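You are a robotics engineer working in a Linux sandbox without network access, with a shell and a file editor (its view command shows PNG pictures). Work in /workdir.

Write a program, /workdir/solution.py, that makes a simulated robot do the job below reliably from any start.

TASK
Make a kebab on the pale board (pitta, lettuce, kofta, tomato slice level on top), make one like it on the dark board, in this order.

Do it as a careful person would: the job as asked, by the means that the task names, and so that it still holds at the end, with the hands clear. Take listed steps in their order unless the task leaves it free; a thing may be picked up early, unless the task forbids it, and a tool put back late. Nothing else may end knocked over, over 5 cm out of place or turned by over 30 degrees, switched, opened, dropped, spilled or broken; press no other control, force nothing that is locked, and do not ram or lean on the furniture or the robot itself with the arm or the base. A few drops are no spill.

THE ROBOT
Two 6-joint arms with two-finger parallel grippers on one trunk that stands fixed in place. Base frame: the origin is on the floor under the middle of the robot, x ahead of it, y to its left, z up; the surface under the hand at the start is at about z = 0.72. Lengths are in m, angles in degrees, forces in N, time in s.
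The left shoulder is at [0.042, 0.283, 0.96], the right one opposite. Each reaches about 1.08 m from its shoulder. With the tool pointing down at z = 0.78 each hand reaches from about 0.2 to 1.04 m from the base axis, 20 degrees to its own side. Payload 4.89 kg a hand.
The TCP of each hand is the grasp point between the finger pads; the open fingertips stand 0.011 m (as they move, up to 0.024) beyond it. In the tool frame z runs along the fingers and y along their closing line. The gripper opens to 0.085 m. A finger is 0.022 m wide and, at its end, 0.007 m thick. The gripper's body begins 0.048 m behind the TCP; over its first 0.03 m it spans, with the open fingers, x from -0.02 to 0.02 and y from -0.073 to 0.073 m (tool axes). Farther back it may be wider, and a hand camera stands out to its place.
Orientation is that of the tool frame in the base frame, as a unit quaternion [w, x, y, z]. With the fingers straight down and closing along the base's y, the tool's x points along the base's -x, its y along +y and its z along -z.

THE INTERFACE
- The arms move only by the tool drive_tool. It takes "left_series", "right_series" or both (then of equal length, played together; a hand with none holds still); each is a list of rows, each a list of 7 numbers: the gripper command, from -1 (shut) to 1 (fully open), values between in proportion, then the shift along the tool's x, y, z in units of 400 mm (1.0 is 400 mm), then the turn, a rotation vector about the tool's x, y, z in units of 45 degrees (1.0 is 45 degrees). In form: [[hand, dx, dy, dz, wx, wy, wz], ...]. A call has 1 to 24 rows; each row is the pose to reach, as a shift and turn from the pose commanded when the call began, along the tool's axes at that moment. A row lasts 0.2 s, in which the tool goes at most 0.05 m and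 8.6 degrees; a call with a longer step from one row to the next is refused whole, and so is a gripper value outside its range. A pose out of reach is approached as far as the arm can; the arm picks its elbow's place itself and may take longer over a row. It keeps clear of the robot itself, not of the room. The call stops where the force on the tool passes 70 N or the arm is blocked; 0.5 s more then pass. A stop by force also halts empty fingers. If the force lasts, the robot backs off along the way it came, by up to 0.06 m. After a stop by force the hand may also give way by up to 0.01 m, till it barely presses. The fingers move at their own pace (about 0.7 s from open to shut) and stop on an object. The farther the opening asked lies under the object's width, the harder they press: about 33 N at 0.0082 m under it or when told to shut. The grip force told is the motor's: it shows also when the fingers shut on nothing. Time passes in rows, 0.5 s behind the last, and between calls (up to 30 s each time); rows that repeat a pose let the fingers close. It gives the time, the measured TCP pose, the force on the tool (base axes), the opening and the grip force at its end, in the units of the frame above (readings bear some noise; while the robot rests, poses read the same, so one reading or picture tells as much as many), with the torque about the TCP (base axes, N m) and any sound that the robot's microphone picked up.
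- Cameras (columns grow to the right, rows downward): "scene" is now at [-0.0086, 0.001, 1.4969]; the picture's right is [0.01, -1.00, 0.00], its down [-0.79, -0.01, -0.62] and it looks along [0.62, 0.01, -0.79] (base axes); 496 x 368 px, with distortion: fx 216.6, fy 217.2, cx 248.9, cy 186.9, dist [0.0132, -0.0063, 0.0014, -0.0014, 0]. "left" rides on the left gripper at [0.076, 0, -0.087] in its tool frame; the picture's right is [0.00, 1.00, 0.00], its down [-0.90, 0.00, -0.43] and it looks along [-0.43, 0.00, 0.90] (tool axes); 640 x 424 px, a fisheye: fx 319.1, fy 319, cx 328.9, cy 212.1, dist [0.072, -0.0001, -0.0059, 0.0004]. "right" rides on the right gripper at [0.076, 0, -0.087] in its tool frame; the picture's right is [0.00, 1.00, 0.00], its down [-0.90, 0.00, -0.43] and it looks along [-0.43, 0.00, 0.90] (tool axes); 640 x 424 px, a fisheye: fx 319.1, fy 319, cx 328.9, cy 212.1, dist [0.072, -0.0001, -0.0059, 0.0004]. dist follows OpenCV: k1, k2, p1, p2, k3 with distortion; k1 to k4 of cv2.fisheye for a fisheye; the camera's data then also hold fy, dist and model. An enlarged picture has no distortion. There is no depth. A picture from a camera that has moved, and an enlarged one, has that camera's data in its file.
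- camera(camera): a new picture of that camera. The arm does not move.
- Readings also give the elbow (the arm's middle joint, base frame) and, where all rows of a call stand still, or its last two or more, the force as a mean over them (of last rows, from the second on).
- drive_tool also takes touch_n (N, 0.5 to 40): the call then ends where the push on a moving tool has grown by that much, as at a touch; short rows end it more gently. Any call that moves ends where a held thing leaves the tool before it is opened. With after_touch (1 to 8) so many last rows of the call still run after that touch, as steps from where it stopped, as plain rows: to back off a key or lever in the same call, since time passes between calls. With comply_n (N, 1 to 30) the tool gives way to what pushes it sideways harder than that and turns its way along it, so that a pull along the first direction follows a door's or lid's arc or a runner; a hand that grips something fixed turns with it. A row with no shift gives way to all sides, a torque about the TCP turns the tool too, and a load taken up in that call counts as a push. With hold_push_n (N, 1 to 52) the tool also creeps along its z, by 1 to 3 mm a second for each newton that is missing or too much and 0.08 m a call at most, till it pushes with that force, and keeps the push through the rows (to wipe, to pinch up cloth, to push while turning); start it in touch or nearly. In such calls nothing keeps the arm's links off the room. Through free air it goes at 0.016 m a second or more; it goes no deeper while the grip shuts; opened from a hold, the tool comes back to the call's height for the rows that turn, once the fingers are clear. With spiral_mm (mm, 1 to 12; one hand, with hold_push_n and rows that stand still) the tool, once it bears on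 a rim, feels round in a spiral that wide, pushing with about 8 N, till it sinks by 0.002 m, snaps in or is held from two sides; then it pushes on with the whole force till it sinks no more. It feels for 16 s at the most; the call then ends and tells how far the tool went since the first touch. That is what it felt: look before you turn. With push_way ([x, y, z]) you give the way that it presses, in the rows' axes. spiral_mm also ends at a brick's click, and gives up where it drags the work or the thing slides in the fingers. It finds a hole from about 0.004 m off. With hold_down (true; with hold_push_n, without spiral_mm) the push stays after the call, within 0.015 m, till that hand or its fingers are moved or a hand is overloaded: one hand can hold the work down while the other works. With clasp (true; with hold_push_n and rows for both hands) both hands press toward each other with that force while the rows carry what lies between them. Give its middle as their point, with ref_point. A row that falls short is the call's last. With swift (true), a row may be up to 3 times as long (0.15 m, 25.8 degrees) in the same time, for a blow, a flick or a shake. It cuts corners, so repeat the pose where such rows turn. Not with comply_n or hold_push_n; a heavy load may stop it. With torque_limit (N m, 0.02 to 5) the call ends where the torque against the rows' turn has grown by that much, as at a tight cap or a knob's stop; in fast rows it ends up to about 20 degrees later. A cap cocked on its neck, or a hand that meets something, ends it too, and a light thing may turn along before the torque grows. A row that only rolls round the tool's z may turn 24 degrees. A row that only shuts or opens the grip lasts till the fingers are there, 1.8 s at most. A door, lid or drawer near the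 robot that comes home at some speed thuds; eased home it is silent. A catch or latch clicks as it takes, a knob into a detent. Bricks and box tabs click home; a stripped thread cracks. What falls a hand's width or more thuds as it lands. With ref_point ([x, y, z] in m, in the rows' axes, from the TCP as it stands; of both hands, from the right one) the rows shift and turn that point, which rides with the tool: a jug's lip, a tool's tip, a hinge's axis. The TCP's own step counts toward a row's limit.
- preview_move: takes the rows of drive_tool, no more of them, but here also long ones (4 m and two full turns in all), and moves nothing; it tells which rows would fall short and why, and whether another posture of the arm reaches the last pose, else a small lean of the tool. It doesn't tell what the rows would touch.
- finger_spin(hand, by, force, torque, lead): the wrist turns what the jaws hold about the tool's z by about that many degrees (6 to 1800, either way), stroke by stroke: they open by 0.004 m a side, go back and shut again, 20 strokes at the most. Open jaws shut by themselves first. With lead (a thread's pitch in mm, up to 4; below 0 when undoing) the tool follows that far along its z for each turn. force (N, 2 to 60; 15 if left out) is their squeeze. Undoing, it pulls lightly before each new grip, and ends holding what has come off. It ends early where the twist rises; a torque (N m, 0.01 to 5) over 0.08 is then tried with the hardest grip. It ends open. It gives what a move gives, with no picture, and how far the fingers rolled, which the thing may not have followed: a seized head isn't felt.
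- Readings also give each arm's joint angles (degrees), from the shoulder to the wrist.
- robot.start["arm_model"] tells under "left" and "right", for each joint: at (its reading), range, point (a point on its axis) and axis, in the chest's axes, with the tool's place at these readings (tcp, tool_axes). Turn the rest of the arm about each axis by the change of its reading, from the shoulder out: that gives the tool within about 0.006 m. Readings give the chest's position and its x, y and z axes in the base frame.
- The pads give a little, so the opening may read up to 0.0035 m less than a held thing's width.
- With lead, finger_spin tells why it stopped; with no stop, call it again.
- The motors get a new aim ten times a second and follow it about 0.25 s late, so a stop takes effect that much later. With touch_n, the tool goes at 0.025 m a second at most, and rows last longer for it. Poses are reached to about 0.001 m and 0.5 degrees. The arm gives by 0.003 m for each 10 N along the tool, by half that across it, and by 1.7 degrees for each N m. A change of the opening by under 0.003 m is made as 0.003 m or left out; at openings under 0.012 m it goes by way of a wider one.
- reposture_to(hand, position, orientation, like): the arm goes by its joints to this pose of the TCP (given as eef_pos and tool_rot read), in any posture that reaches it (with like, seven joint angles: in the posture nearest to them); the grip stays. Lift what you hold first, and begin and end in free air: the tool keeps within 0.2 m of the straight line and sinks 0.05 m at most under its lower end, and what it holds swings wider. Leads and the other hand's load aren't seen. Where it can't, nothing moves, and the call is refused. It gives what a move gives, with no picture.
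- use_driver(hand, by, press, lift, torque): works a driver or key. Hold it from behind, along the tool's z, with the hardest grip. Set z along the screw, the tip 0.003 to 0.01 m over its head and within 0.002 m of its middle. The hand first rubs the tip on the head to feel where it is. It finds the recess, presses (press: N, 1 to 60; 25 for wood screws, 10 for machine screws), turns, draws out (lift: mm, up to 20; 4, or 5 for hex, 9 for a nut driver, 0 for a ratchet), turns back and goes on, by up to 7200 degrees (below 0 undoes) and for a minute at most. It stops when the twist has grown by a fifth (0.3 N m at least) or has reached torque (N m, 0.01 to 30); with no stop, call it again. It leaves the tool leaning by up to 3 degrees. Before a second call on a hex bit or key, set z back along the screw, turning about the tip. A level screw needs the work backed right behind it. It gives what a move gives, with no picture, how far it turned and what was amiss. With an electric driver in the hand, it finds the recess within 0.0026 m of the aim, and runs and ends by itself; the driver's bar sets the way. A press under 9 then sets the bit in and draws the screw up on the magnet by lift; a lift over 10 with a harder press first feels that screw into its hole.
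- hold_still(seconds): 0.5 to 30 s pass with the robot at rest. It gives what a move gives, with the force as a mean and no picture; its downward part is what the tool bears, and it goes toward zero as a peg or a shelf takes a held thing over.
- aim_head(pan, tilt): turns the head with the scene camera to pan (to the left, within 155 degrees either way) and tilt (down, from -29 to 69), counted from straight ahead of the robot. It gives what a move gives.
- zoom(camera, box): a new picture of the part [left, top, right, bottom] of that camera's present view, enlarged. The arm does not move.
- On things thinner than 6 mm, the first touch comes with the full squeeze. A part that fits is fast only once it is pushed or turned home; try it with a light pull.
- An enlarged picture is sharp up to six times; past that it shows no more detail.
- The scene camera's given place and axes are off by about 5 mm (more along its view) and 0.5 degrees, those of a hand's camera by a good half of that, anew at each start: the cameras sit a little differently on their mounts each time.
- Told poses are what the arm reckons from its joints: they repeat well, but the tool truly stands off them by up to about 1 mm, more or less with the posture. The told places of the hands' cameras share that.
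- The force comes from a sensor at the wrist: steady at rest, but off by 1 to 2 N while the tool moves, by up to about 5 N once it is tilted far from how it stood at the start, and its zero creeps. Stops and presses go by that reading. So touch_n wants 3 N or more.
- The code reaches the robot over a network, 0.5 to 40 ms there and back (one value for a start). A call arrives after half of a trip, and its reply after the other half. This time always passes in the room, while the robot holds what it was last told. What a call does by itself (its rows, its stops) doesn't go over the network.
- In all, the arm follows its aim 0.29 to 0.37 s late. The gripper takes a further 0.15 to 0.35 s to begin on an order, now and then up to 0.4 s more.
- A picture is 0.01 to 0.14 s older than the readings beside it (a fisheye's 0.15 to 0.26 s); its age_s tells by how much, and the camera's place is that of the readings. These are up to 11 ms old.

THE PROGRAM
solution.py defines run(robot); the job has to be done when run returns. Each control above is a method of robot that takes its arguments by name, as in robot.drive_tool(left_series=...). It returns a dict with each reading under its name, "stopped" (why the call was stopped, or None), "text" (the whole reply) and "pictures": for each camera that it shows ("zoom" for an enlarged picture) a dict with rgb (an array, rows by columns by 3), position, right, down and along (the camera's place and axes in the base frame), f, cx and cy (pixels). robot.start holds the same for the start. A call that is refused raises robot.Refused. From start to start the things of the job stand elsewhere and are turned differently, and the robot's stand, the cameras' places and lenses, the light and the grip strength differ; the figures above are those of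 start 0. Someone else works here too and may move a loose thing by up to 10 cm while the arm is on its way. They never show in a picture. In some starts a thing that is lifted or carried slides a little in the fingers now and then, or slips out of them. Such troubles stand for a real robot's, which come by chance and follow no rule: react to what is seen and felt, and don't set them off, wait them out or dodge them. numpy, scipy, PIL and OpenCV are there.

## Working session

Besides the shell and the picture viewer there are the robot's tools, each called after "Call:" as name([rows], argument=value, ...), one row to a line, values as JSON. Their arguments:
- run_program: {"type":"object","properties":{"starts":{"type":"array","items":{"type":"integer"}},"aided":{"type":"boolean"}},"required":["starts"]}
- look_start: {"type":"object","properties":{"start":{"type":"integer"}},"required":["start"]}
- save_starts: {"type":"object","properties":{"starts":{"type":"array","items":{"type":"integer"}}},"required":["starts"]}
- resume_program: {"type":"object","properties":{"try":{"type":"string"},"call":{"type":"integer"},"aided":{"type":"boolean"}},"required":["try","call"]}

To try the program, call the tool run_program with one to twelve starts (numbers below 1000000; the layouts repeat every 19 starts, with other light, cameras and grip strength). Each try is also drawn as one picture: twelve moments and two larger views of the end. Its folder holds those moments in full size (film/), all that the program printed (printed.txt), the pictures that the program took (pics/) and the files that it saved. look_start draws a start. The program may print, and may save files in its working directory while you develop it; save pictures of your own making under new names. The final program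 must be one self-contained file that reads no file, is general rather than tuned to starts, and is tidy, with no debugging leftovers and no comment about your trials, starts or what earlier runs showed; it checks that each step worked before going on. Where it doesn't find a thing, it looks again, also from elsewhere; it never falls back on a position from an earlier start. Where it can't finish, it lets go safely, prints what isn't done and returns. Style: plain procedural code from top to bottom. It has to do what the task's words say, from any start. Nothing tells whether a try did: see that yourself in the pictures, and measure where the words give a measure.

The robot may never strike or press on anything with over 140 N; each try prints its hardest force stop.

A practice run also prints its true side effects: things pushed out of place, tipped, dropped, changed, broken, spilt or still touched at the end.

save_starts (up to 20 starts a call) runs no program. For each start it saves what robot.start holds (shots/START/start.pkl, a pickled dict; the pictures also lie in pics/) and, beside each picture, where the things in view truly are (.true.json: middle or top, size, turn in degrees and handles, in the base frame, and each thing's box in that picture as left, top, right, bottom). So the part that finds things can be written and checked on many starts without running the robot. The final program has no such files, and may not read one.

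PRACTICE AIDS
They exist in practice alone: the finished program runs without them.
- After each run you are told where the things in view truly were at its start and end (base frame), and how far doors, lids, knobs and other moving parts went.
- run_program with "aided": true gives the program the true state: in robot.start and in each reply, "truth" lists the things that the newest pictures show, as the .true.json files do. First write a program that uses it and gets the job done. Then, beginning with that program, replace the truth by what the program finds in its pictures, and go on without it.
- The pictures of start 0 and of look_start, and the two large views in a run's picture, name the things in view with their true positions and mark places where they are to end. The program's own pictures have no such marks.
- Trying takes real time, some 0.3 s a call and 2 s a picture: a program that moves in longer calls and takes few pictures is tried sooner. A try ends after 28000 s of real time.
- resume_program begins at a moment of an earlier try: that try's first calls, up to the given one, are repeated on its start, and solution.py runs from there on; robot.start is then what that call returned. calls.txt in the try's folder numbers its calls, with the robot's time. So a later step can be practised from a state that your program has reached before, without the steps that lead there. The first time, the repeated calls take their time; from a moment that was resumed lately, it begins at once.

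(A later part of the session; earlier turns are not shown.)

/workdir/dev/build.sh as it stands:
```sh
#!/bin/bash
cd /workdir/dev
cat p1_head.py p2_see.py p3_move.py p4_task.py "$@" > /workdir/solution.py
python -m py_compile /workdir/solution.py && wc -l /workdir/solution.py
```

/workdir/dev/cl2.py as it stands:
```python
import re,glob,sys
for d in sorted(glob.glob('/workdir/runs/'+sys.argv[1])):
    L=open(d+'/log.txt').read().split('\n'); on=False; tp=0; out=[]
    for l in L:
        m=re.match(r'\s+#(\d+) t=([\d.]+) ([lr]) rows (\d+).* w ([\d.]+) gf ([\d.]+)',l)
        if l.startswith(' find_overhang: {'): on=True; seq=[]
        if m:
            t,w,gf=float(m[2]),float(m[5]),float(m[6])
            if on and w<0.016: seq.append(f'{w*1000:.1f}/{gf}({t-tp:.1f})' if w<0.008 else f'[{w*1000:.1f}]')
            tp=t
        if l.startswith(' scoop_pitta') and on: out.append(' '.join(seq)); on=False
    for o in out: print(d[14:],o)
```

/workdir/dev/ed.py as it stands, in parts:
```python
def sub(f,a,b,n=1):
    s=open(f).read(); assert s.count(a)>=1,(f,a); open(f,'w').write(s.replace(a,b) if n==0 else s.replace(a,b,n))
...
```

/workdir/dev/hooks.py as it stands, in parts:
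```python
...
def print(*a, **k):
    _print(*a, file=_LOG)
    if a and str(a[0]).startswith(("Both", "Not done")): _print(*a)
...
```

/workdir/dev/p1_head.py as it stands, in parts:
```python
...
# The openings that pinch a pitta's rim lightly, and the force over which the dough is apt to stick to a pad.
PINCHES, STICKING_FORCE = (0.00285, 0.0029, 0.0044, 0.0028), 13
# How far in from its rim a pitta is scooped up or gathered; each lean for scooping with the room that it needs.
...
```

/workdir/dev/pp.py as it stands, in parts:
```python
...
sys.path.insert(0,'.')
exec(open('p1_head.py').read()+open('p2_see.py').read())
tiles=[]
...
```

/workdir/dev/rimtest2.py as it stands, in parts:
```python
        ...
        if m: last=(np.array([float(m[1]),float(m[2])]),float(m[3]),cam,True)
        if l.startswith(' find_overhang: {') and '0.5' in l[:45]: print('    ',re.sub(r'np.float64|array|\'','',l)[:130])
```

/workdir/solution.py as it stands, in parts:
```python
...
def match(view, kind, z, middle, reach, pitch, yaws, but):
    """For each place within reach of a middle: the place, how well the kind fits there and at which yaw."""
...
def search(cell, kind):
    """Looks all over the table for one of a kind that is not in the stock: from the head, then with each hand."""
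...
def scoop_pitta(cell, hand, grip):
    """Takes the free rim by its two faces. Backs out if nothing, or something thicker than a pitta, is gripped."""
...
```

```bash
cd /workdir/dev; R=$(ls ../runs | tail -1 | cut -c1-3); python sm.py "${R}_*"; python cl2.py "${R}_*" | cut -c5-; python cl.py "${R}_*" x
```

```text
076_start60 nogrip#21 33.1N | nogrip#72 32.7N | t=175.9
076_start61 nogrip#21 27.8N | miss#177 6.9N | t=182.4
076_start66 nogrip#21 16.9N | nogrip#72 17.8N | t=178.6
076_start69 7.3N | 7.5N | t=155.8
076_start76 4.1N | 5.5N | t=157.1
076_start77 4.5N | 4.0N | t=167.9
076_start78 nogrip#21 19.2N | nogrip#80 20.0N | t=186.0
076_start81 nogrip#21 17.6N | nogrip#74 17.7N | t=179.3
076_start82 9.8N | 10.4N | t=153.0
076_start83 nogrip#21 31.9N | nogrip#74 32.4N | t=174.5
076_start84 4.6N | 4.1N | t=156.3
076_start85 nogrip#21 21.1N | nogrip#72 21.7N | t=171.8
start60 [14.5] 0.7/33.5(1.7) [13.9] 0.7/33.1(1.1) [13.9] 2.0/2.7(5.7) [13.9] 0.7/33.3(1.7) [13.9] 0.7/33.1(1.7)
start60 [14.5] 0.3/32.7(1.5) [13.9] 0.3/32.9(1.5) [13.9] 1.7/2.3(1.3) [13.9] 0.3/33.2(1.7) [13.9] 0.3/32.7(1.7)
start61 [14.3] 0.9/27.0(1.6) [14.1] 0.9/27.3(1.7) [14.1] 2.4/2.0(5.6) [14.1] 0.9/27.1(1.0) [14.1] 0.9/27.8(1.7)
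start61 
start61 [14.3] 0.4/27.0(1.6) [14.1] 0.9/6.9(5.6)
start66 [14.5] 0.7/17.4(1.5) [14.0] 0.7/17.7(1.7) [14.0] 2.8/0.8(5.6) [14.0] 0.7/17.8(1.3) [14.0] 0.7/16.9(2.1)
start66 [14.0] 1.2/18.3(1.7) [14.0] 1.2/17.5(1.5) [14.0] 3.2/0.8(5.7) [14.0] 1.2/18.1(1.5) [14.0] 1.2/17.8(1.7)
start69 [14.4] 0.8/25.5(1.7) [13.9] 1.6/7.3(5.6)
start69 [14.4] 0.8/26.0(1.7) [13.9] 1.9/7.5(1.2)
start76 [14.3] 2.0/4.1(5.6)
start76 [14.0] 1.7/5.5(5.7)
start77 [14.4] 2.0/2.5(5.6) [14.0] 2.0/4.5(5.6)
start77 [14.4] 2.4/2.7(5.6) [14.0] 2.4/4.0(1.2)
start78 [14.5] 0.9/19.7(1.5) [13.9] 0.9/19.6(1.6) [13.9] 2.7/1.1(5.7) [13.9] 0.9/19.9(1.7) [13.9] 0.9/19.2(1.6)
start78 [14.5] 0.9/19.8(1.5) [13.9] 0.9/19.7(1.8) [13.9] 3.2/1.4(5.7) [13.9] 0.9/19.5(1.7) [13.9] 0.9/20.0(1.6)
start81 [14.3] 0.8/18.0(1.7) [14.0] 0.8/17.5(1.0) [14.0] 3.2/1.4(5.7) [14.0] 1.1/17.7(1.6) [14.0] 1.1/17.6(1.1)
start81 [14.3] 1.1/17.9(1.6) [14.0] 1.1/17.5(1.7) [14.0] 3.2/0.7(5.6) [14.0] 1.1/17.9(1.6) [14.0] 1.1/17.7(1.2)
start82 [14.3] 0.4/33.3(1.6) [14.1] 1.1/9.8(1.2)
start82 [14.3] 0.9/33.6(1.6) [14.1] 1.1/10.4(1.2)
start83 [14.3] 0.3/32.5(1.6) [13.9] 0.0/31.2(1.6) [13.9] 1.9/2.9(5.6) [13.9] 0.3/31.6(1.5) [13.9] 0.3/31.9(1.3)
start83 [13.9] 0.9/32.7(1.6) [13.9] 0.9/32.2(1.6) [13.9] 1.9/2.9(5.6) [13.9] 0.9/31.7(1.6) [13.9] 0.9/32.4(1.6)
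start84 [14.4] 0.8/19.1(1.6) [14.0] 1.6/4.6(5.7)
start84 [14.0] 2.0/4.1(5.6)
start85 [14.4] 0.8/21.4(1.6) [14.1] 0.8/20.8(1.6) [14.1] 2.5/0.9(5.7) [14.1] 0.8/21.5(1.7) [14.1] 0.8/21.1(1.6)
start85 [14.1] 0.8/21.3(1.4) [14.1] 0.8/21.4(1.0) [14.1] 2.9/1.7(5.7) [14.1] 0.8/21.5(1.6) [14.1] 0.8/21.7(1.2)
076_start66 22 2.8/0.8 0.7/17.8 0.7/16.9 end 17.0 lean -40.0  CLING 0.811
076_start78 81 3.2/1.4 0.9/19.5 0.9/20.0 end 19.9 lean -40.0  CLING 0.784
0 3 0 lost 0 cling 0 hard 0
3 5 5 lost 0 cling 0 hard 0
5 10 5 lost 0 cling 0 hard 0
10 40 14 lost 0 cling 2 hard 0
```

```bash
cd /workdir/dev; cat > e38.py <<'EOF'
def run(robot):
    def go(*ws, hand="left"):
        r = robot.drive_tool(**{hand + "_series": [[2 * w / 0.085 - 1, 0, 0, 0, 0, 0, 0] for w in ws]})
        dt = r["t"] - go.t; go.t = r["t"]
        return f"{r[hand + '_width'] * 1000:.1f}/{r[hand + '_grip_force']:.0f}{'s' if dt > 4 else ''}", r
    go.t = robot.start["t"]; out = []
    for w in (0.0052, *np.arange(0.0046, 0.0023, -0.00015)):
        s, r = go(w); out.append(f"{w*1000:.2f}>{s}"); go(0.014)
    print(" ".join(out)); out = []
    for ws in ((0.0044, 0.0036), (0.0044, 0.0029), (0.0044, 0.002), (0.0044, 0.0012)):
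        out.append(" then ".join(f"{w*1000:.1f}>" + go(w)[0] for w in ws)); go(0.014)
    print(" | ".join(out)); out = []
    for w in (0.0036, 0.0029, 0.002):
        out.append(f"ramp {w*1000:.1f}>" + go(*np.linspace(0.0105, w, 4), w, w, w)[0]); go(0.014)
    print(" | ".join(out))
EOF
./build.sh hooks.py e38.py; grep -h "#13 \|#14 " ../runs/076_start{60,66,81}/log.txt | cut -c1-100
```

```text
1218 /workdir/solution.py
  #13 t=23.3 l rows 1 p [0.79, 0.2686, 0.7642] F [5.3, 0.2, -1.1] w 0.0145 gf 0.1   
  #14 t=25.0 l rows 1 p [0.7897, 0.2684, 0.7652] F [4.8, -0.7, 1.4] w 0.0007 gf 33.5   
  #13 t=21.0 l rows 1 p [0.4365, 0.3285, 0.7632] F [1.2, -1.4, 1.8] w 0.0145 gf 0.0   
  #14 t=22.5 l rows 1 p [0.4364, 0.3284, 0.7635] F [1.0, -1.6, 2.8] w 0.0007 gf 17.4   
  #13 t=22.1 l rows 1 p [0.6836, 0.4514, 0.7642] F [-0.6, -0.2, 2.1] w 0.0143 gf 0.1   
  #14 t=23.8 l rows 1 p [0.6835, 0.4512, 0.7638] F [-0.6, -0.9, 4.5] w 0.0008 gf 18.0   
```

Call:
resume_program(try="076_start60", call=13)

```text
start 60: the program ran to its end; ended at 132 s after 52 calls; force stops 0; side effects: warm pitta is still touched; picture: runs/077_start60/film.png
truly, at the start (base frame, m): warm pitta middle [0.55, 0.214, 0.745]; warm pitta middle [0.746, 0.192, 0.751]; cos lettuce leaf middle [0.63, -0.489, 0.732], turned -78.0 degrees; cos lettuce leaf middle [0.727, -0.468, 0.732], turned -78.0 degrees; lamb kofta middle [0.481, -0.524, 0.734]; lamb kofta middle [0.551, -0.511, 0.733]; tomato slice middle [0.771, -0.183, 0.729]; tomato slice middle [0.746, -0.255, 0.729]; pale board middle [0.498, 0.034, 0.729], turned -98.0 degrees; dark board middle [0.536, -0.249, 0.729], turned 5.0 degrees; white fillings tray middle [0.608, -0.495, 0.726], turned -78.0 degrees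; slatted trivet middle [0.585, 0.25, 0.734], turned -90.0 degrees; slatted trivet middle [0.746, 0.193, 0.734], turned -120.0 degrees; white tomato dish middle [0.759, -0.219, 0.724], turned -109.0 degrees
truly, at the end (base frame, m): warm pitta middle [0.55, 0.214, 0.745]; warm pitta middle [0.751, 0.201, 0.751]; cos lettuce leaf middle [0.63, -0.489, 0.732], turned -78.0 degrees; cos lettuce leaf middle [0.727, -0.468, 0.732], turned -78.0 degrees; lamb kofta middle [0.481, -0.524, 0.734]; lamb kofta middle [0.551, -0.511, 0.733]; tomato slice middle [0.771, -0.183, 0.729]; tomato slice middle [0.746, -0.255, 0.729]; pale board middle [0.498, 0.034, 0.729], turned -98.0 degrees; dark board middle [0.536, -0.249, 0.729], turned 5.0 degrees; slatted trivet middle [0.747, 0.193, 0.734], turned -120.0 degrees; slatted trivet middle [0.585, 0.25, 0.734], turned -90.0 degrees; white fillings tray middle [0.608, -0.495, 0.726], turned -78.0 degrees
```

Call:
resume_program(try="076_start81", call=13)

```text
start 81: the program ran to its end; ended at 137 s after 52 calls; force stops 0; side effects: warm pitta is still touched; picture: runs/078_start81/film.png
truly, at the start (base frame, m): warm pitta middle [0.676, 0.364, 0.751]; warm pitta middle [0.861, 0.327, 0.751]; cos lettuce leaf middle [0.702, -0.382, 0.732], turned -89.0 degrees; cos lettuce leaf middle [0.801, -0.381, 0.732], turned -89.0 degrees; lamb kofta middle [0.549, -0.386, 0.734]; lamb kofta middle [0.62, -0.388, 0.733]; tomato slice middle [0.913, 0.127, 0.729]; tomato slice middle [0.872, 0.062, 0.729]; pale board middle [0.635, 0.163, 0.729], turned 2.0 degrees; dark board middle [0.605, -0.088, 0.729], turned -40.0 degrees; slatted trivet middle [0.676, 0.364, 0.734], turned -97.0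 degrees; slatted trivet middle [0.861, 0.327, 0.734], turned -66.0 degrees; white tomato dish middle [0.893, 0.094, 0.724], turned -122.0 degrees; white fillings tray middle [0.679, -0.384, 0.726], turned -89.0 degrees
truly, at the end (base frame, m): warm pitta middle [0.676, 0.372, 0.752]; warm pitta middle [0.861, 0.327, 0.751]; cos lettuce leaf middle [0.702, -0.382, 0.732], turned -89.0 degrees; cos lettuce leaf middle [0.801, -0.381, 0.732], turned -89.0 degrees; lamb kofta middle [0.549, -0.386, 0.734]; lamb kofta middle [0.62, -0.388, 0.733]; tomato slice middle [0.913, 0.127, 0.729]; tomato slice middle [0.872, 0.062, 0.729]; pale board middle [0.635, 0.163, 0.729], turned 2.0 degrees; dark board middle [0.605, -0.088, 0.729], turned -40.0 degrees; slatted trivet middle [0.676, 0.364, 0.734], turned -97.0 degrees; slatted trivet middle [0.861, 0.327, 0.734], turned -66.0 degrees; white fillings tray middle [0.679, -0.384, 0.726], turned -89.0 degrees; white tomato dish middle [0.893, 0.094, 0.724], turned -122.0 degrees
```

```bash
cd /workdir/runs; for d in $(ls | tail -2); do echo $d; cut -c1-700 $d/log.txt | head -4; done
```

```text
077_start60
5.20>3.3/1s 4.60>2.3/3s 4.45>2.3/4 4.30>2.3/4s 4.15>2.3/4 4.00>0.7/33 3.85>0.7/33 3.70>0.7/34 3.55>0.7/32 3.40>0.7/34 3.25>0.7/34 3.10>0.7/34 2.95>1.7/10 2.80>0.7/33 2.65>0.7/33 2.50>0.7/33 2.35>0.7/33
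4.4>2.0/3s then 3.6>0.7/34 | 4.4>2.0/3s then 2.9>0.7/34 | 4.4>2.0/3 then 2.0>0.7/34 | 4.4>2.0/3s then 1.2>2.0/3s
ramp 3.6>0.7/33 | ramp 2.9>0.7/33 | ramp 2.0>0.7/33s
078_start81
5.20>4.1/0s 4.60>3.2/1s 4.45>3.2/1s 4.30>3.2/2s 4.15>3.2/1 4.00>1.1/17 3.85>1.1/18 3.70>1.1/18 3.55>1.1/18 3.40>1.1/18 3.25>1.1/18 3.10>1.1/18 2.95>1.9/4s 2.80>1.1/17 2.65>1.1/18 2.50>1.1/18 2.35>1.1/17
4.4>2.7/1s then 3.6>1.1/18 | 4.4>3.2/2s then 2.9>1.1/18 | 4.4>2.7/1s then 2.0>0.8/18 | 4.4>2.7/1s then 1.2>2.7/1s
ramp 3.6>1.1/18 | ramp 2.9>1.1/18 | ramp 2.0>1.1/18
```

```bash
cd /workdir/dev; python - <<'EOF'
from ed import *
sub('p1_head.py','(0.00285, 0.0029, 0.0044, 0.0028)','(0.00298, 0.00296, 0.003, 0.0044)')
EOF
./build.sh hooks.py; ./rg.sh 076_start61 60 200 400 | grep -v "preview\|measure_rim\|plan_drape" | head -24; grep -c preview ../runs/076_start61/calls.txt; python pp.py '076_*'
```

```text
1203 /workdir/solution.py
 #60 l x3 p [0.9437, 0.4649, 0.8322] w 0.0851 gf 0.2 
 find_overhang: {rim: ([0.9045, 0.466 ]), z: (0.749), azimuth: (261.0), slant: 24, radius: (0.08), depth: 0.018, turn: (90.0), lean: (-52.0), opening: 0.003}
 #177 l x9 p [0.9275, 0.471, 0.8405] w 0.0464 gf 0.0 
 scoop_pitta: False
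 #178 l x4 p [0.9169, 0.3711, 0.9001] w 0.0851 gf 0.0 
 spot: pitta [0.892 0.386] yaw 57 z 0.7480 fit 0.69 | err [-2. -3.] tz 0.751
 #180 l x3 p [0.9434, 0.4638, 0.8318] w 0.0851 gf 0.0 
207
```

View /tmp/a.png

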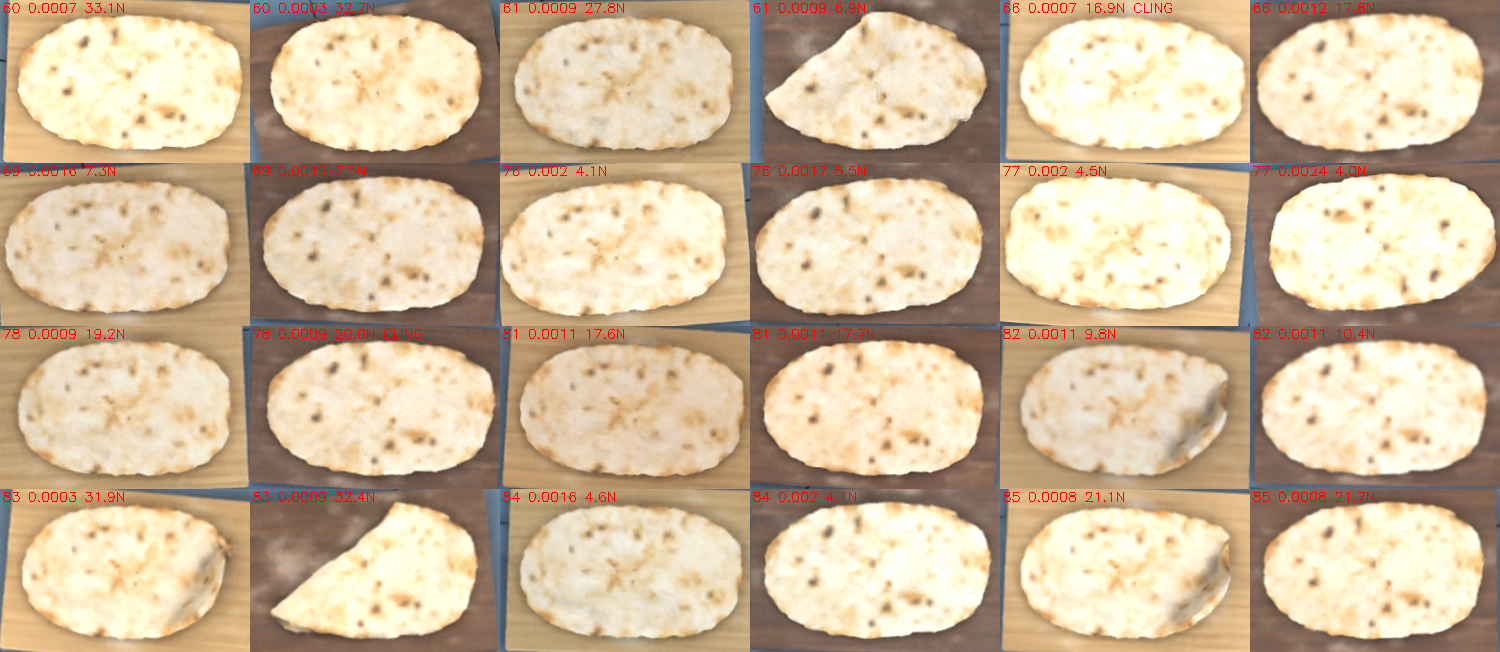

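```bash
cd /workdir/dev; cat pp.py | head -30; python pp.py '06[67]_*'; python -c "
import cv2; i=cv2.imread('/tmp/a.png'); cv2.imwrite('/tmp/a.png',cv2.resize(i,None,fx=0.8,fy=0.8,interpolation=cv2.INTER_AREA))"
```

```text
import re,glob,sys,numpy as np,pickle,cv2
sys.path.insert(0,'.')
exec(open('p1_head.py').read()+open('p2_see.py').read())
tiles=[]
for d in sorted(glob.glob('/workdir/runs/'+sys.argv[1])):
    L=open(d+'/log.txt').read().split('\n'); n=0; want=False; gf=''; cl=''
    for l in L:
        m=re.match(r'\s+#(\d+) ',l)
        if m: n=int(m[1])
        g=re.search(r'w ([\d.]+) gf ([\d.]+)',l)
        if g: last=g
        if l.startswith(' squeeze:') and not want: gf=f'{last[1]} {last[2]}N'
        if l.startswith(' hold_down'): want=True; cl=''; inl=True
        t=re.search(r'warm pitta .* top ([\d.]+)',l)
        if want and t and inl and float(t[1])>0.77: cl=' CLING'
        if l.startswith(' leave_pitta'): inl=False
        if want and l.startswith(' inspect: pitta'):
            want=False
            v=pickle.load(open(f'{d}/view{n:03d}.pkl','rb')); p=v['picture']; rgb=cv2.imdecode(v['png'],1)
            xy=np.array([float(x) for x in re.search(r'\[(.*?)\]',l)[1].split()]); yaw=float(re.search(r'yaw (-?\d+)',l)[1])
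            a,b=np.meshgrid(np.arange(-.1,.1,.0008),np.arange(-.065,.065,.0008))
            pts=xy+a[...,None]*heading(yaw)+b[...,None]*heading(yaw+90)
            im=sample(p,rgb,np.dstack([pts,np.full_like(a,.745)]))[...,::-1].copy()
            cv2.putText(im,d.split('start')[1]+' '+gf+cl,(2,12),0,.45,(0,0,255),1); tiles.append(im)
while len(tiles)%6: tiles.append(tiles[0]*0)
cv2.imwrite('/tmp/a.png',np.vstack([np.hstack(tiles[i:i+6]) for i in range(0,len(tiles),6)]))
```

View /tmp/a.png

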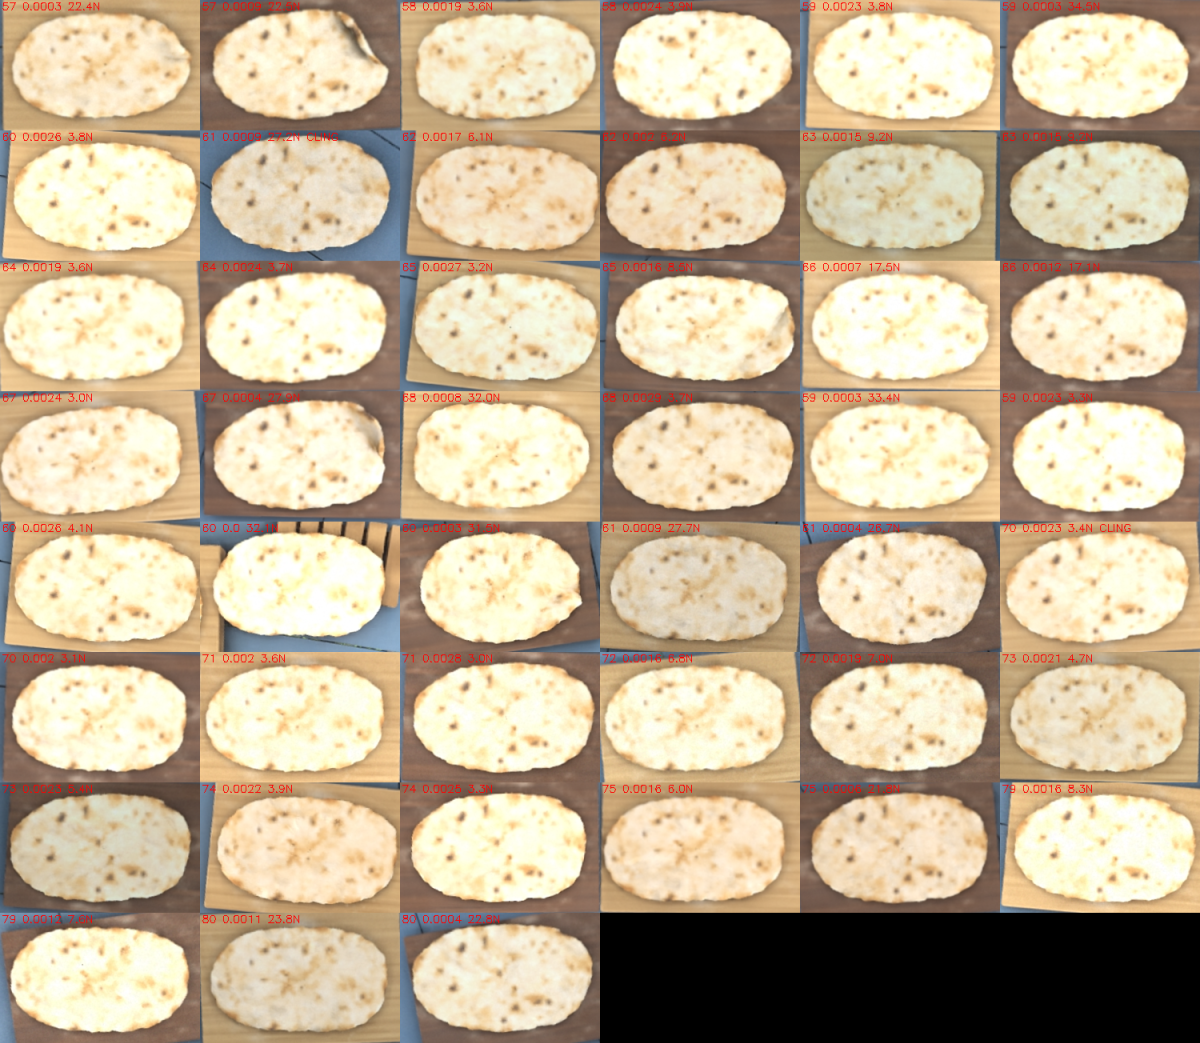

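```bash
cd /workdir/dev; python - <<'EOF'
import re,glob,collections
S=collections.defaultdict(list)
for d in sorted(glob.glob('/workdir/runs/0[2-6]*_start*')):
    try: L=open(d+'/log.txt').read().split('\n'); src=open(d+'/solution.py').read()
    except: continue
    m=re.search(r'def scoop_pitta.*?squeeze\(cell, hand, [\(\[]([\d.]+)',src,re.S)
    if not m: continue
    first=m[1]; on=False; prev=None
    for l in L:
        if l.startswith(' find_overhang: {'): on=True
        m=re.match(r'\s+#(\d+) t=([\d.]+) ([lr]) rows (\d+).* w ([\d.]+) gf ([\d.]+)',l)
        if m and on:
            w,gf=float(m[5]),float(m[6])
            if w<0.008 and prev: S[first,'adapted' if prev<0.0142 else 'raw'].append(gf); on=False
            prev=w
for k,v in sorted(S.items()): print(k,len(v),'full',sum(g>13 for g in v),'>=3',sum(3<=g<=13 for g in v))
EOF
grep -h -B3 -A8 "find_overhang: {" ../runs/076_start61/log.txt | grep -v "preview\|plan_drape\|measure" | cut -c1-210 | sed 's/np.float64//g' | tail -22; grep -h "plan_drape: (\|find_overhang: {\|hold_down:" ../runs/076_start83/log.txt | sed 's/np.float64//g' | cut -c1-200 | tail -5;  grep -h "plan_drape: (\|hold_down:" ../runs/076_start61/log.txt | tail -3
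```

```text
('0.003', 'adapted') 11 full 4 >=3 7
('0.003', 'raw') 81 full 52 >=3 22
('0.0052', 'adapted') 11 full 6 >=3 2
('0.0052', 'raw') 70 full 1 >=3 1
  #16 t=23.9 l rows 1 p [0.628, 0.4902, 0.7643] F [-0.7, 0.1, 3.7] w 0.0009 gf 27.3   
  #17 t=25.1 l rows 1 p [0.628, 0.4902, 0.7642] F [0.1, 1.0, 1.4] w 0.0141 gf 0.1   
--
 find_overhang: {'rim': array([0.9045, 0.466 ]), 'z': (0.749), 'azimuth': (261.0), 'slant': 24, 'radius': (0.08000000000000004), 'depth': 0.018, 'turn': (90.0), 'lean': n
  #177 t=104.2 l rows 9 p [0.9275, 0.471, 0.8405] F [0.7, 0.4, 0.8] w 0.0464 gf 0.0   
 scoop_pitta: False
 choose_hand: left
  #178 t=105.8 l rows 4 p [0.9169, 0.3711, 0.9001] F [0.1, 0.2, -0.2] w 0.0851 gf 0.0   
  #179 t=None camera {'camera': 'left'}
 spot: pitta [0.892 0.386] yaw 57 z 0.7480 fit 0.69 | err [-2. -3.] true z 0.751 yaw None
 inspect: pitta [0.892 0.386] yaw 57 z 0.7480 fit 0.69 | err [-2. -3.] true z 0.751 yaw None
 lies_right: False
--
 find_overhang: {'rim': array([0.9047, 0.466 ]), 'z': (0.749), 'azimuth': (261.0), 'slant': 24, 'radius': (0.08100000000000004), 'depth': 0.018, 'turn': (90.0), 'lean': n
  #267 t=112.1 l rows 8 p [0.906, 0.4742, 0.8051] F [0.2, 0.6, 0.7] w 0.0464 gf 0.1   
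  #268 t=115.7 l rows 15 p [0.9018, 0.4497, 0.7652] F [0.2, 1.4, 0.9] w 0.0464 gf 0.3 {'touch_n': 4}  
      TRUTH t=115.7 warm pitta [0.893, 0.379, 0.751] yaw None tilt None top 0.755 corners [[0.897, 0.458, 0.751], [0.826, 0.341, 0.751], [0.867, 0.298, 0.751], [0.961, 0.418, 0.751]]
      TRUTH t=115.7 slatted trivet [0.893, 0.379, 0.734] yaw -122.0 tilt 0 top None
  #269 t=117.2 l rows 1 p [0.9032, 0.4574, 0.7696] F [-0.1, 1.0, 0.5] w 0.0284 gf 0.5   
  #270 t=118.6 l rows 1 p [0.9039, 0.4649, 0.7696] F [0.2, 0.5, 1.2] w 0.0143 gf 0.1   
  #271 t=120.2 l rows 1 p [0.9039, 0.4649, 0.7698] F [0.2, 0.2, 1.0] w 0.0004 gf 27.0   
  #272 t=121.4 l rows 1 p [0.9038, 0.4649, 0.7697] F [-0.3, 0.7, 1.0] w 0.0141 gf 0.1   
 plan_drape: ((-40.0), 180)
 find_overhang: {'rim': array([0.7196, 0.4975]), 'z': (0.749), 'azimuth': (299.0), 'slant': 0, 'radius': (0.08750000000000005), 'depth': 0.018, 'turn': (90.0), 'lean': (-60.0), 'opening': 0.003}
 plan_drape: ((-40.0), 180)
 plan_drape: ((-40.0), 180)
 hold_down: 0.082
 plan_drape: (np.float64(-40.0), 180)
 plan_drape: (np.float64(-40.0), 180)
 hold_down: 0.05700000000000001
```

```bash
cd /workdir/dev; ls; wc -l p1_head.py p2_see.py p3_move.py p4_task.py; cat p1_head.py
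```

```text
bf.py
bt.py
build.sh
cal.py
cl.py
cl2.py
colours.py
cs.py
cs2.py
e1.py
e10.py
e11.py
e12.py
e13.py
e14.py
e15.py
e16.py
e17.py
e18.py
e19.py
e2.py
e20.py
e21.py
e22.py
e23.py
e24.py
e25.py
e26.py
e27.py
e28.py
e29.py
e3.py
e30.py
e31.py
e32.py
e33.py
e34.py
e35.py
e36.py
e37.py
e38.py
e39.py
e4.py
e5.py
e6.py
e7.py
e8.py
e9.py
ed.py
fb.py
fing.py
fl.py
fr.py
gq.py
hk.py
hooks.py
kf.py
lg.sh
lib.py
mk.sh
mont.py
mv.py
off.py
outl.py
p1_head.py
p2_see.py
p3_move.py
p4_task.py
plib.py
pp.py
pv.py
rg.sh
rimtest.py
rimtest2.py
ro.py
sm.py
t1.py
t2.py
top.py
v1
v2
v3
v4
v5
v6
v7
vr.py
vv.py
xl2.py
xlib.py
zz.py
  176 p1_head.py
  237 p2_see.py
  283 p3_move.py
  434 p4_task.py
 1130 total
"""Makes a kebab on the pale board, then one like it on the dark board.

A hand's pose is an array [x, y, z, yaw, lean, opening]: the point midway between the fingertips,
the turn about the vertical and the lean about the tool's x axis in degrees, and the opening.
A thing is a dict of its kind, its middle "xy", its "yaw" and the height "z" on which it rests.
A stack is a list of things: a board and the layers on it. The stock holds the ingredients that are still to be used.
"cell" is a dict of the robot and of all that is known about it and about the table.
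"""
from functools import lru_cache
from itertools import product

import cv2
import numpy as np
from scipy.ndimage import binary_dilation, binary_erosion, map_coordinates
from scipy.spatial.transform import Rotation

BOARDS = ("pale board", "dark board")
LAYERS = ("pitta", "lettuce", "kofta", "tomato")
ATTEMPTS = 12
LEAST_FIT = 0.33
FLAT_PITTA_AREA = 0.0105

# Heights in the base frame.
TABLE_Z = 0.72
TRAY_Z = TABLE_Z + 0.004
TRIVET_Z = TABLE_Z + 0.028
CARRY_Z = TABLE_Z + 0.10
HANG_Z = TABLE_Z + 0.235

PARKED = {"left": (0.45, 0.56, 1.0), "right": (0.45, -0.56, 1.0)}
TABLE_MIDDLE = np.array([0.65, -0.03])
FULL_OPENING = 0.085
REACH = 0.92  # from an arm's upright axis, with the tool pointing down

# For each kind: half length, half width and squareness of its outline, the height of that
# outline over what it rests on, and by how much it raises the next layer.
SIZES = {
    "pale board": (0.105, 0.070, 30, 0.018, 0.018),
    "dark board": (0.105, 0.070, 30, 0.018, 0.018),
    "pitta": (0.0845, 0.0545, 2.1, 0.004, 0.007),
    "lettuce": (0.080, 0.042, 2, 0.011, 0.0045),
    "kofta": (0.067, 0.023, 4, 0.010, 0.018),
    "tomato": (0.0225, 0.0225, 2, 0.006, 0.008),
}
# Half of a leaf's green blade, from the notch of its white stalk to its tip.
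BLADE = [(-0.030, 0.002), (-0.058, 0.018), (-0.050, 0.024), (-0.040, 0.029), (-0.020, 0.036), (0.0, 0.041),
         (0.020, 0.042), (0.040, 0.040), (0.060, 0.029), (0.070, 0.018), (0.079, 0.002)]

# The grips on each filling: the place along it, the turn of the hand, its width there and a drawback.
GRIPS = {
    "lettuce": [(-0.006, 0, 0.078, 0), (-0.018, 0, 0.075, 0.3), (0.02, 0, 0.08, 0.5), (-0.038, 0, 0.063, 1.2),
                (0.058, 0, 0.07, 1.4)],
    "kofta": [(0, 0, 0.042, 0), (0.02, 0, 0.042, 0.4), (-0.02, 0, 0.042, 0.4)],
    "tomato": [(0, turn, 0.045, abs(turn) / 300) for turn in (0, 30, -30, 60, -60, 90)],
}
# For each filling: how far under its width the first light squeeze goes, how much deeper each further one,
# and the fingertips' height over its underside.
SQUEEZES = {"lettuce": (0.0038, 0.0018, 0.001), "kofta": (0.012, 0.003, 0.004), "tomato": (0.0057, 0.0017, 0.0015)}
FILLING_FORCE, PITTA_FORCE = 2.2, 3.0
# The openings that pinch a pitta's rim lightly, and the force over which the dough is apt to stick to a pad.
PINCHES, STICKING_FORCE = (0.00298, 0.00296, 0.003, 0.0044), 13
# How far in from its rim a pitta is scooped up or gathered; each lean for scooping with the room that it needs.
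SCOOP_DEPTH, GATHER_DEPTH = 0.018, 0.025
SCOOPS = ((60, 0.15), (52, 0.15), (44, 0.03))
# How far each layer may lie from the middle of the one below, along it and across it.
TOLERANCE = {"pitta": (0.02, 0.016), "lettuce": (0.02, 0.012), "kofta": (0.02, 0.012), "tomato": (0.02, 0.007)}

# Colours relative to the table's, so that light and colour cast drop out:
# mean and spread of log(red / green), log(blue / green) and log(green).
TABLE_RGB = (100.0, 128.0, 158.0)
COLOURS = [
    ("table", (0.00, 0.00, -0.15), (0.06, 0.06, 0.50)),
    ("china", (0.235, -0.235, 0.45), (0.025, 0.028, 0.30)),
    ("china", (0.23, -0.34, 0.18), (0.022, 0.055, 0.14)),
    ("trivet", (0.50, -0.60, -0.15), (0.05, 0.07, 0.20)),
    ("pale board", (0.38, -0.46, 0.27), (0.03, 0.05, 0.13)),
    ("dark board", (0.42, -0.33, -0.20), (0.04, 0.03, 0.22)),
    ("dark board", (0.33, -0.28, 0.12), (0.03, 0.025, 0.15)),
    ("pitta", (0.31, -0.36, 0.56), (0.05, 0.06, 0.12)),
    ("pitta", (0.24, -0.31, 0.56), (0.035, 0.035, 0.08)),
    ("lettuce", (0.17, -0.72, 0.50), (0.05, 0.10, 0.30)),
    ("kofta", (0.43, -0.42, 0.00), (0.035, 0.04, 0.16)),
    ("tomato", (0.90, -0.48, -0.15), (0.17, 0.18, 0.35)),
]


# ---------------------------------------------------------------- geometry

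def heading(yaw):
    """The level unit vector at this angle."""
    return np.array([np.cos(np.radians(yaw)), np.sin(np.radians(yaw))])


def wrap(angle, period=360):
    return (angle + period / 2) % period - period / 2


def distance(a, b):
    return float(np.linalg.norm(np.subtract(a, b)))


def radius_of(kind, angle):
    """The distance from a kind's middle to its outline, at an angle to its length."""
    length, width, squareness = SIZES[kind][:3]
    return 1 / np.linalg.norm(heading(angle).T / (length, width), ord=squareness, axis=-1)


def outline(kind):
    """The outline of a kind as a polygon, with its length along x."""
    if kind == "lettuce":
        return np.array(BLADE + [(x, -y) for x, y in reversed(BLADE)])
    angles = np.arange(0, 360, 2)
    return (radius_of(kind, angles) * heading(angles)).T


def offset_from(thing, xy):
    """Points along and across a thing, counted from its middle."""
    return (xy - thing["xy"]) @ np.array([heading(thing["yaw"]), heading(thing["yaw"] + 90)]).T


def point_on(thing, along, across):
    return thing["xy"] + along * heading(thing["yaw"]) + across * heading(thing["yaw"] + 90)


def carried(thing, before, after):
    """A thing as it lies once what carries it has gone from one place and yaw to another."""
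    return dict(thing, xy=point_on(after, *offset_from(before, thing["xy"])),
                yaw=thing["yaw"] + after["yaw"] - before["yaw"], z=thing["z"] + after["z"] - before["z"])


def place_of(pose):
    return {"xy": pose[:2], "z": pose[2], "yaw": pose[3]}


def covers(thing, xy, margin=0.0):
    length, width, squareness = SIZES[thing["kind"]][:3]
    return np.linalg.norm(offset_from(thing, xy) / (length + margin, width + margin), ord=squareness, axis=-1) < 1


def top_of(thing):
    return thing["z"] + SIZES[thing["kind"]][4]


def next_layer(stack):
    """What is to go on a stack next; None once it is a kebab."""
    return (*LAYERS, None)[len(stack) - 1]


def finger_reach(opening):
    """How far the fingertips stand beyond the TCP; they swing forward as they shut."""
    return np.interp(opening, (0, 0.015, 0.03, 0.045, 0.06, 0.07, 0.085),
                     (0.024, 0.024, 0.0234, 0.0216, 0.0188, 0.0162, 0.011))


def upright(xy, z, yaw, opening):
    return np.array([xy[0], xy[1], z, yaw, 0.0, opening])


def leaning(xy, z, azimuth, lean, opening):
    """The pose that points along an azimuth with the inner edge of its lower fingertip at a place."""
    forward, up = opening / 2 * heading(abs(lean))
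    return np.array([*(xy + forward * heading(azimuth)), z + up, wrap(azimuth - 90 * np.sign(lean)), lean, opening])


def tool_frame(pose):
    """The TCP's position and rotation matrix for a pose."""
    axes = Rotation.from_euler("ZX", pose[3:5], degrees=True).as_matrix() @ np.diag([-1.0, 1.0, -1.0])
    return pose[:3] - finger_reach(pose[5]) * axes[:, 2], axes


def read_frame(reading, hand):
    """The TCP's position and rotation matrix in a reading."""
    quaternion = np.roll(reading[hand + "_tool_rot"], -1)
    return np.array(reading[hand + "_eef_pos"]), Rotation.from_quat(quaternion).as_matrix()
```

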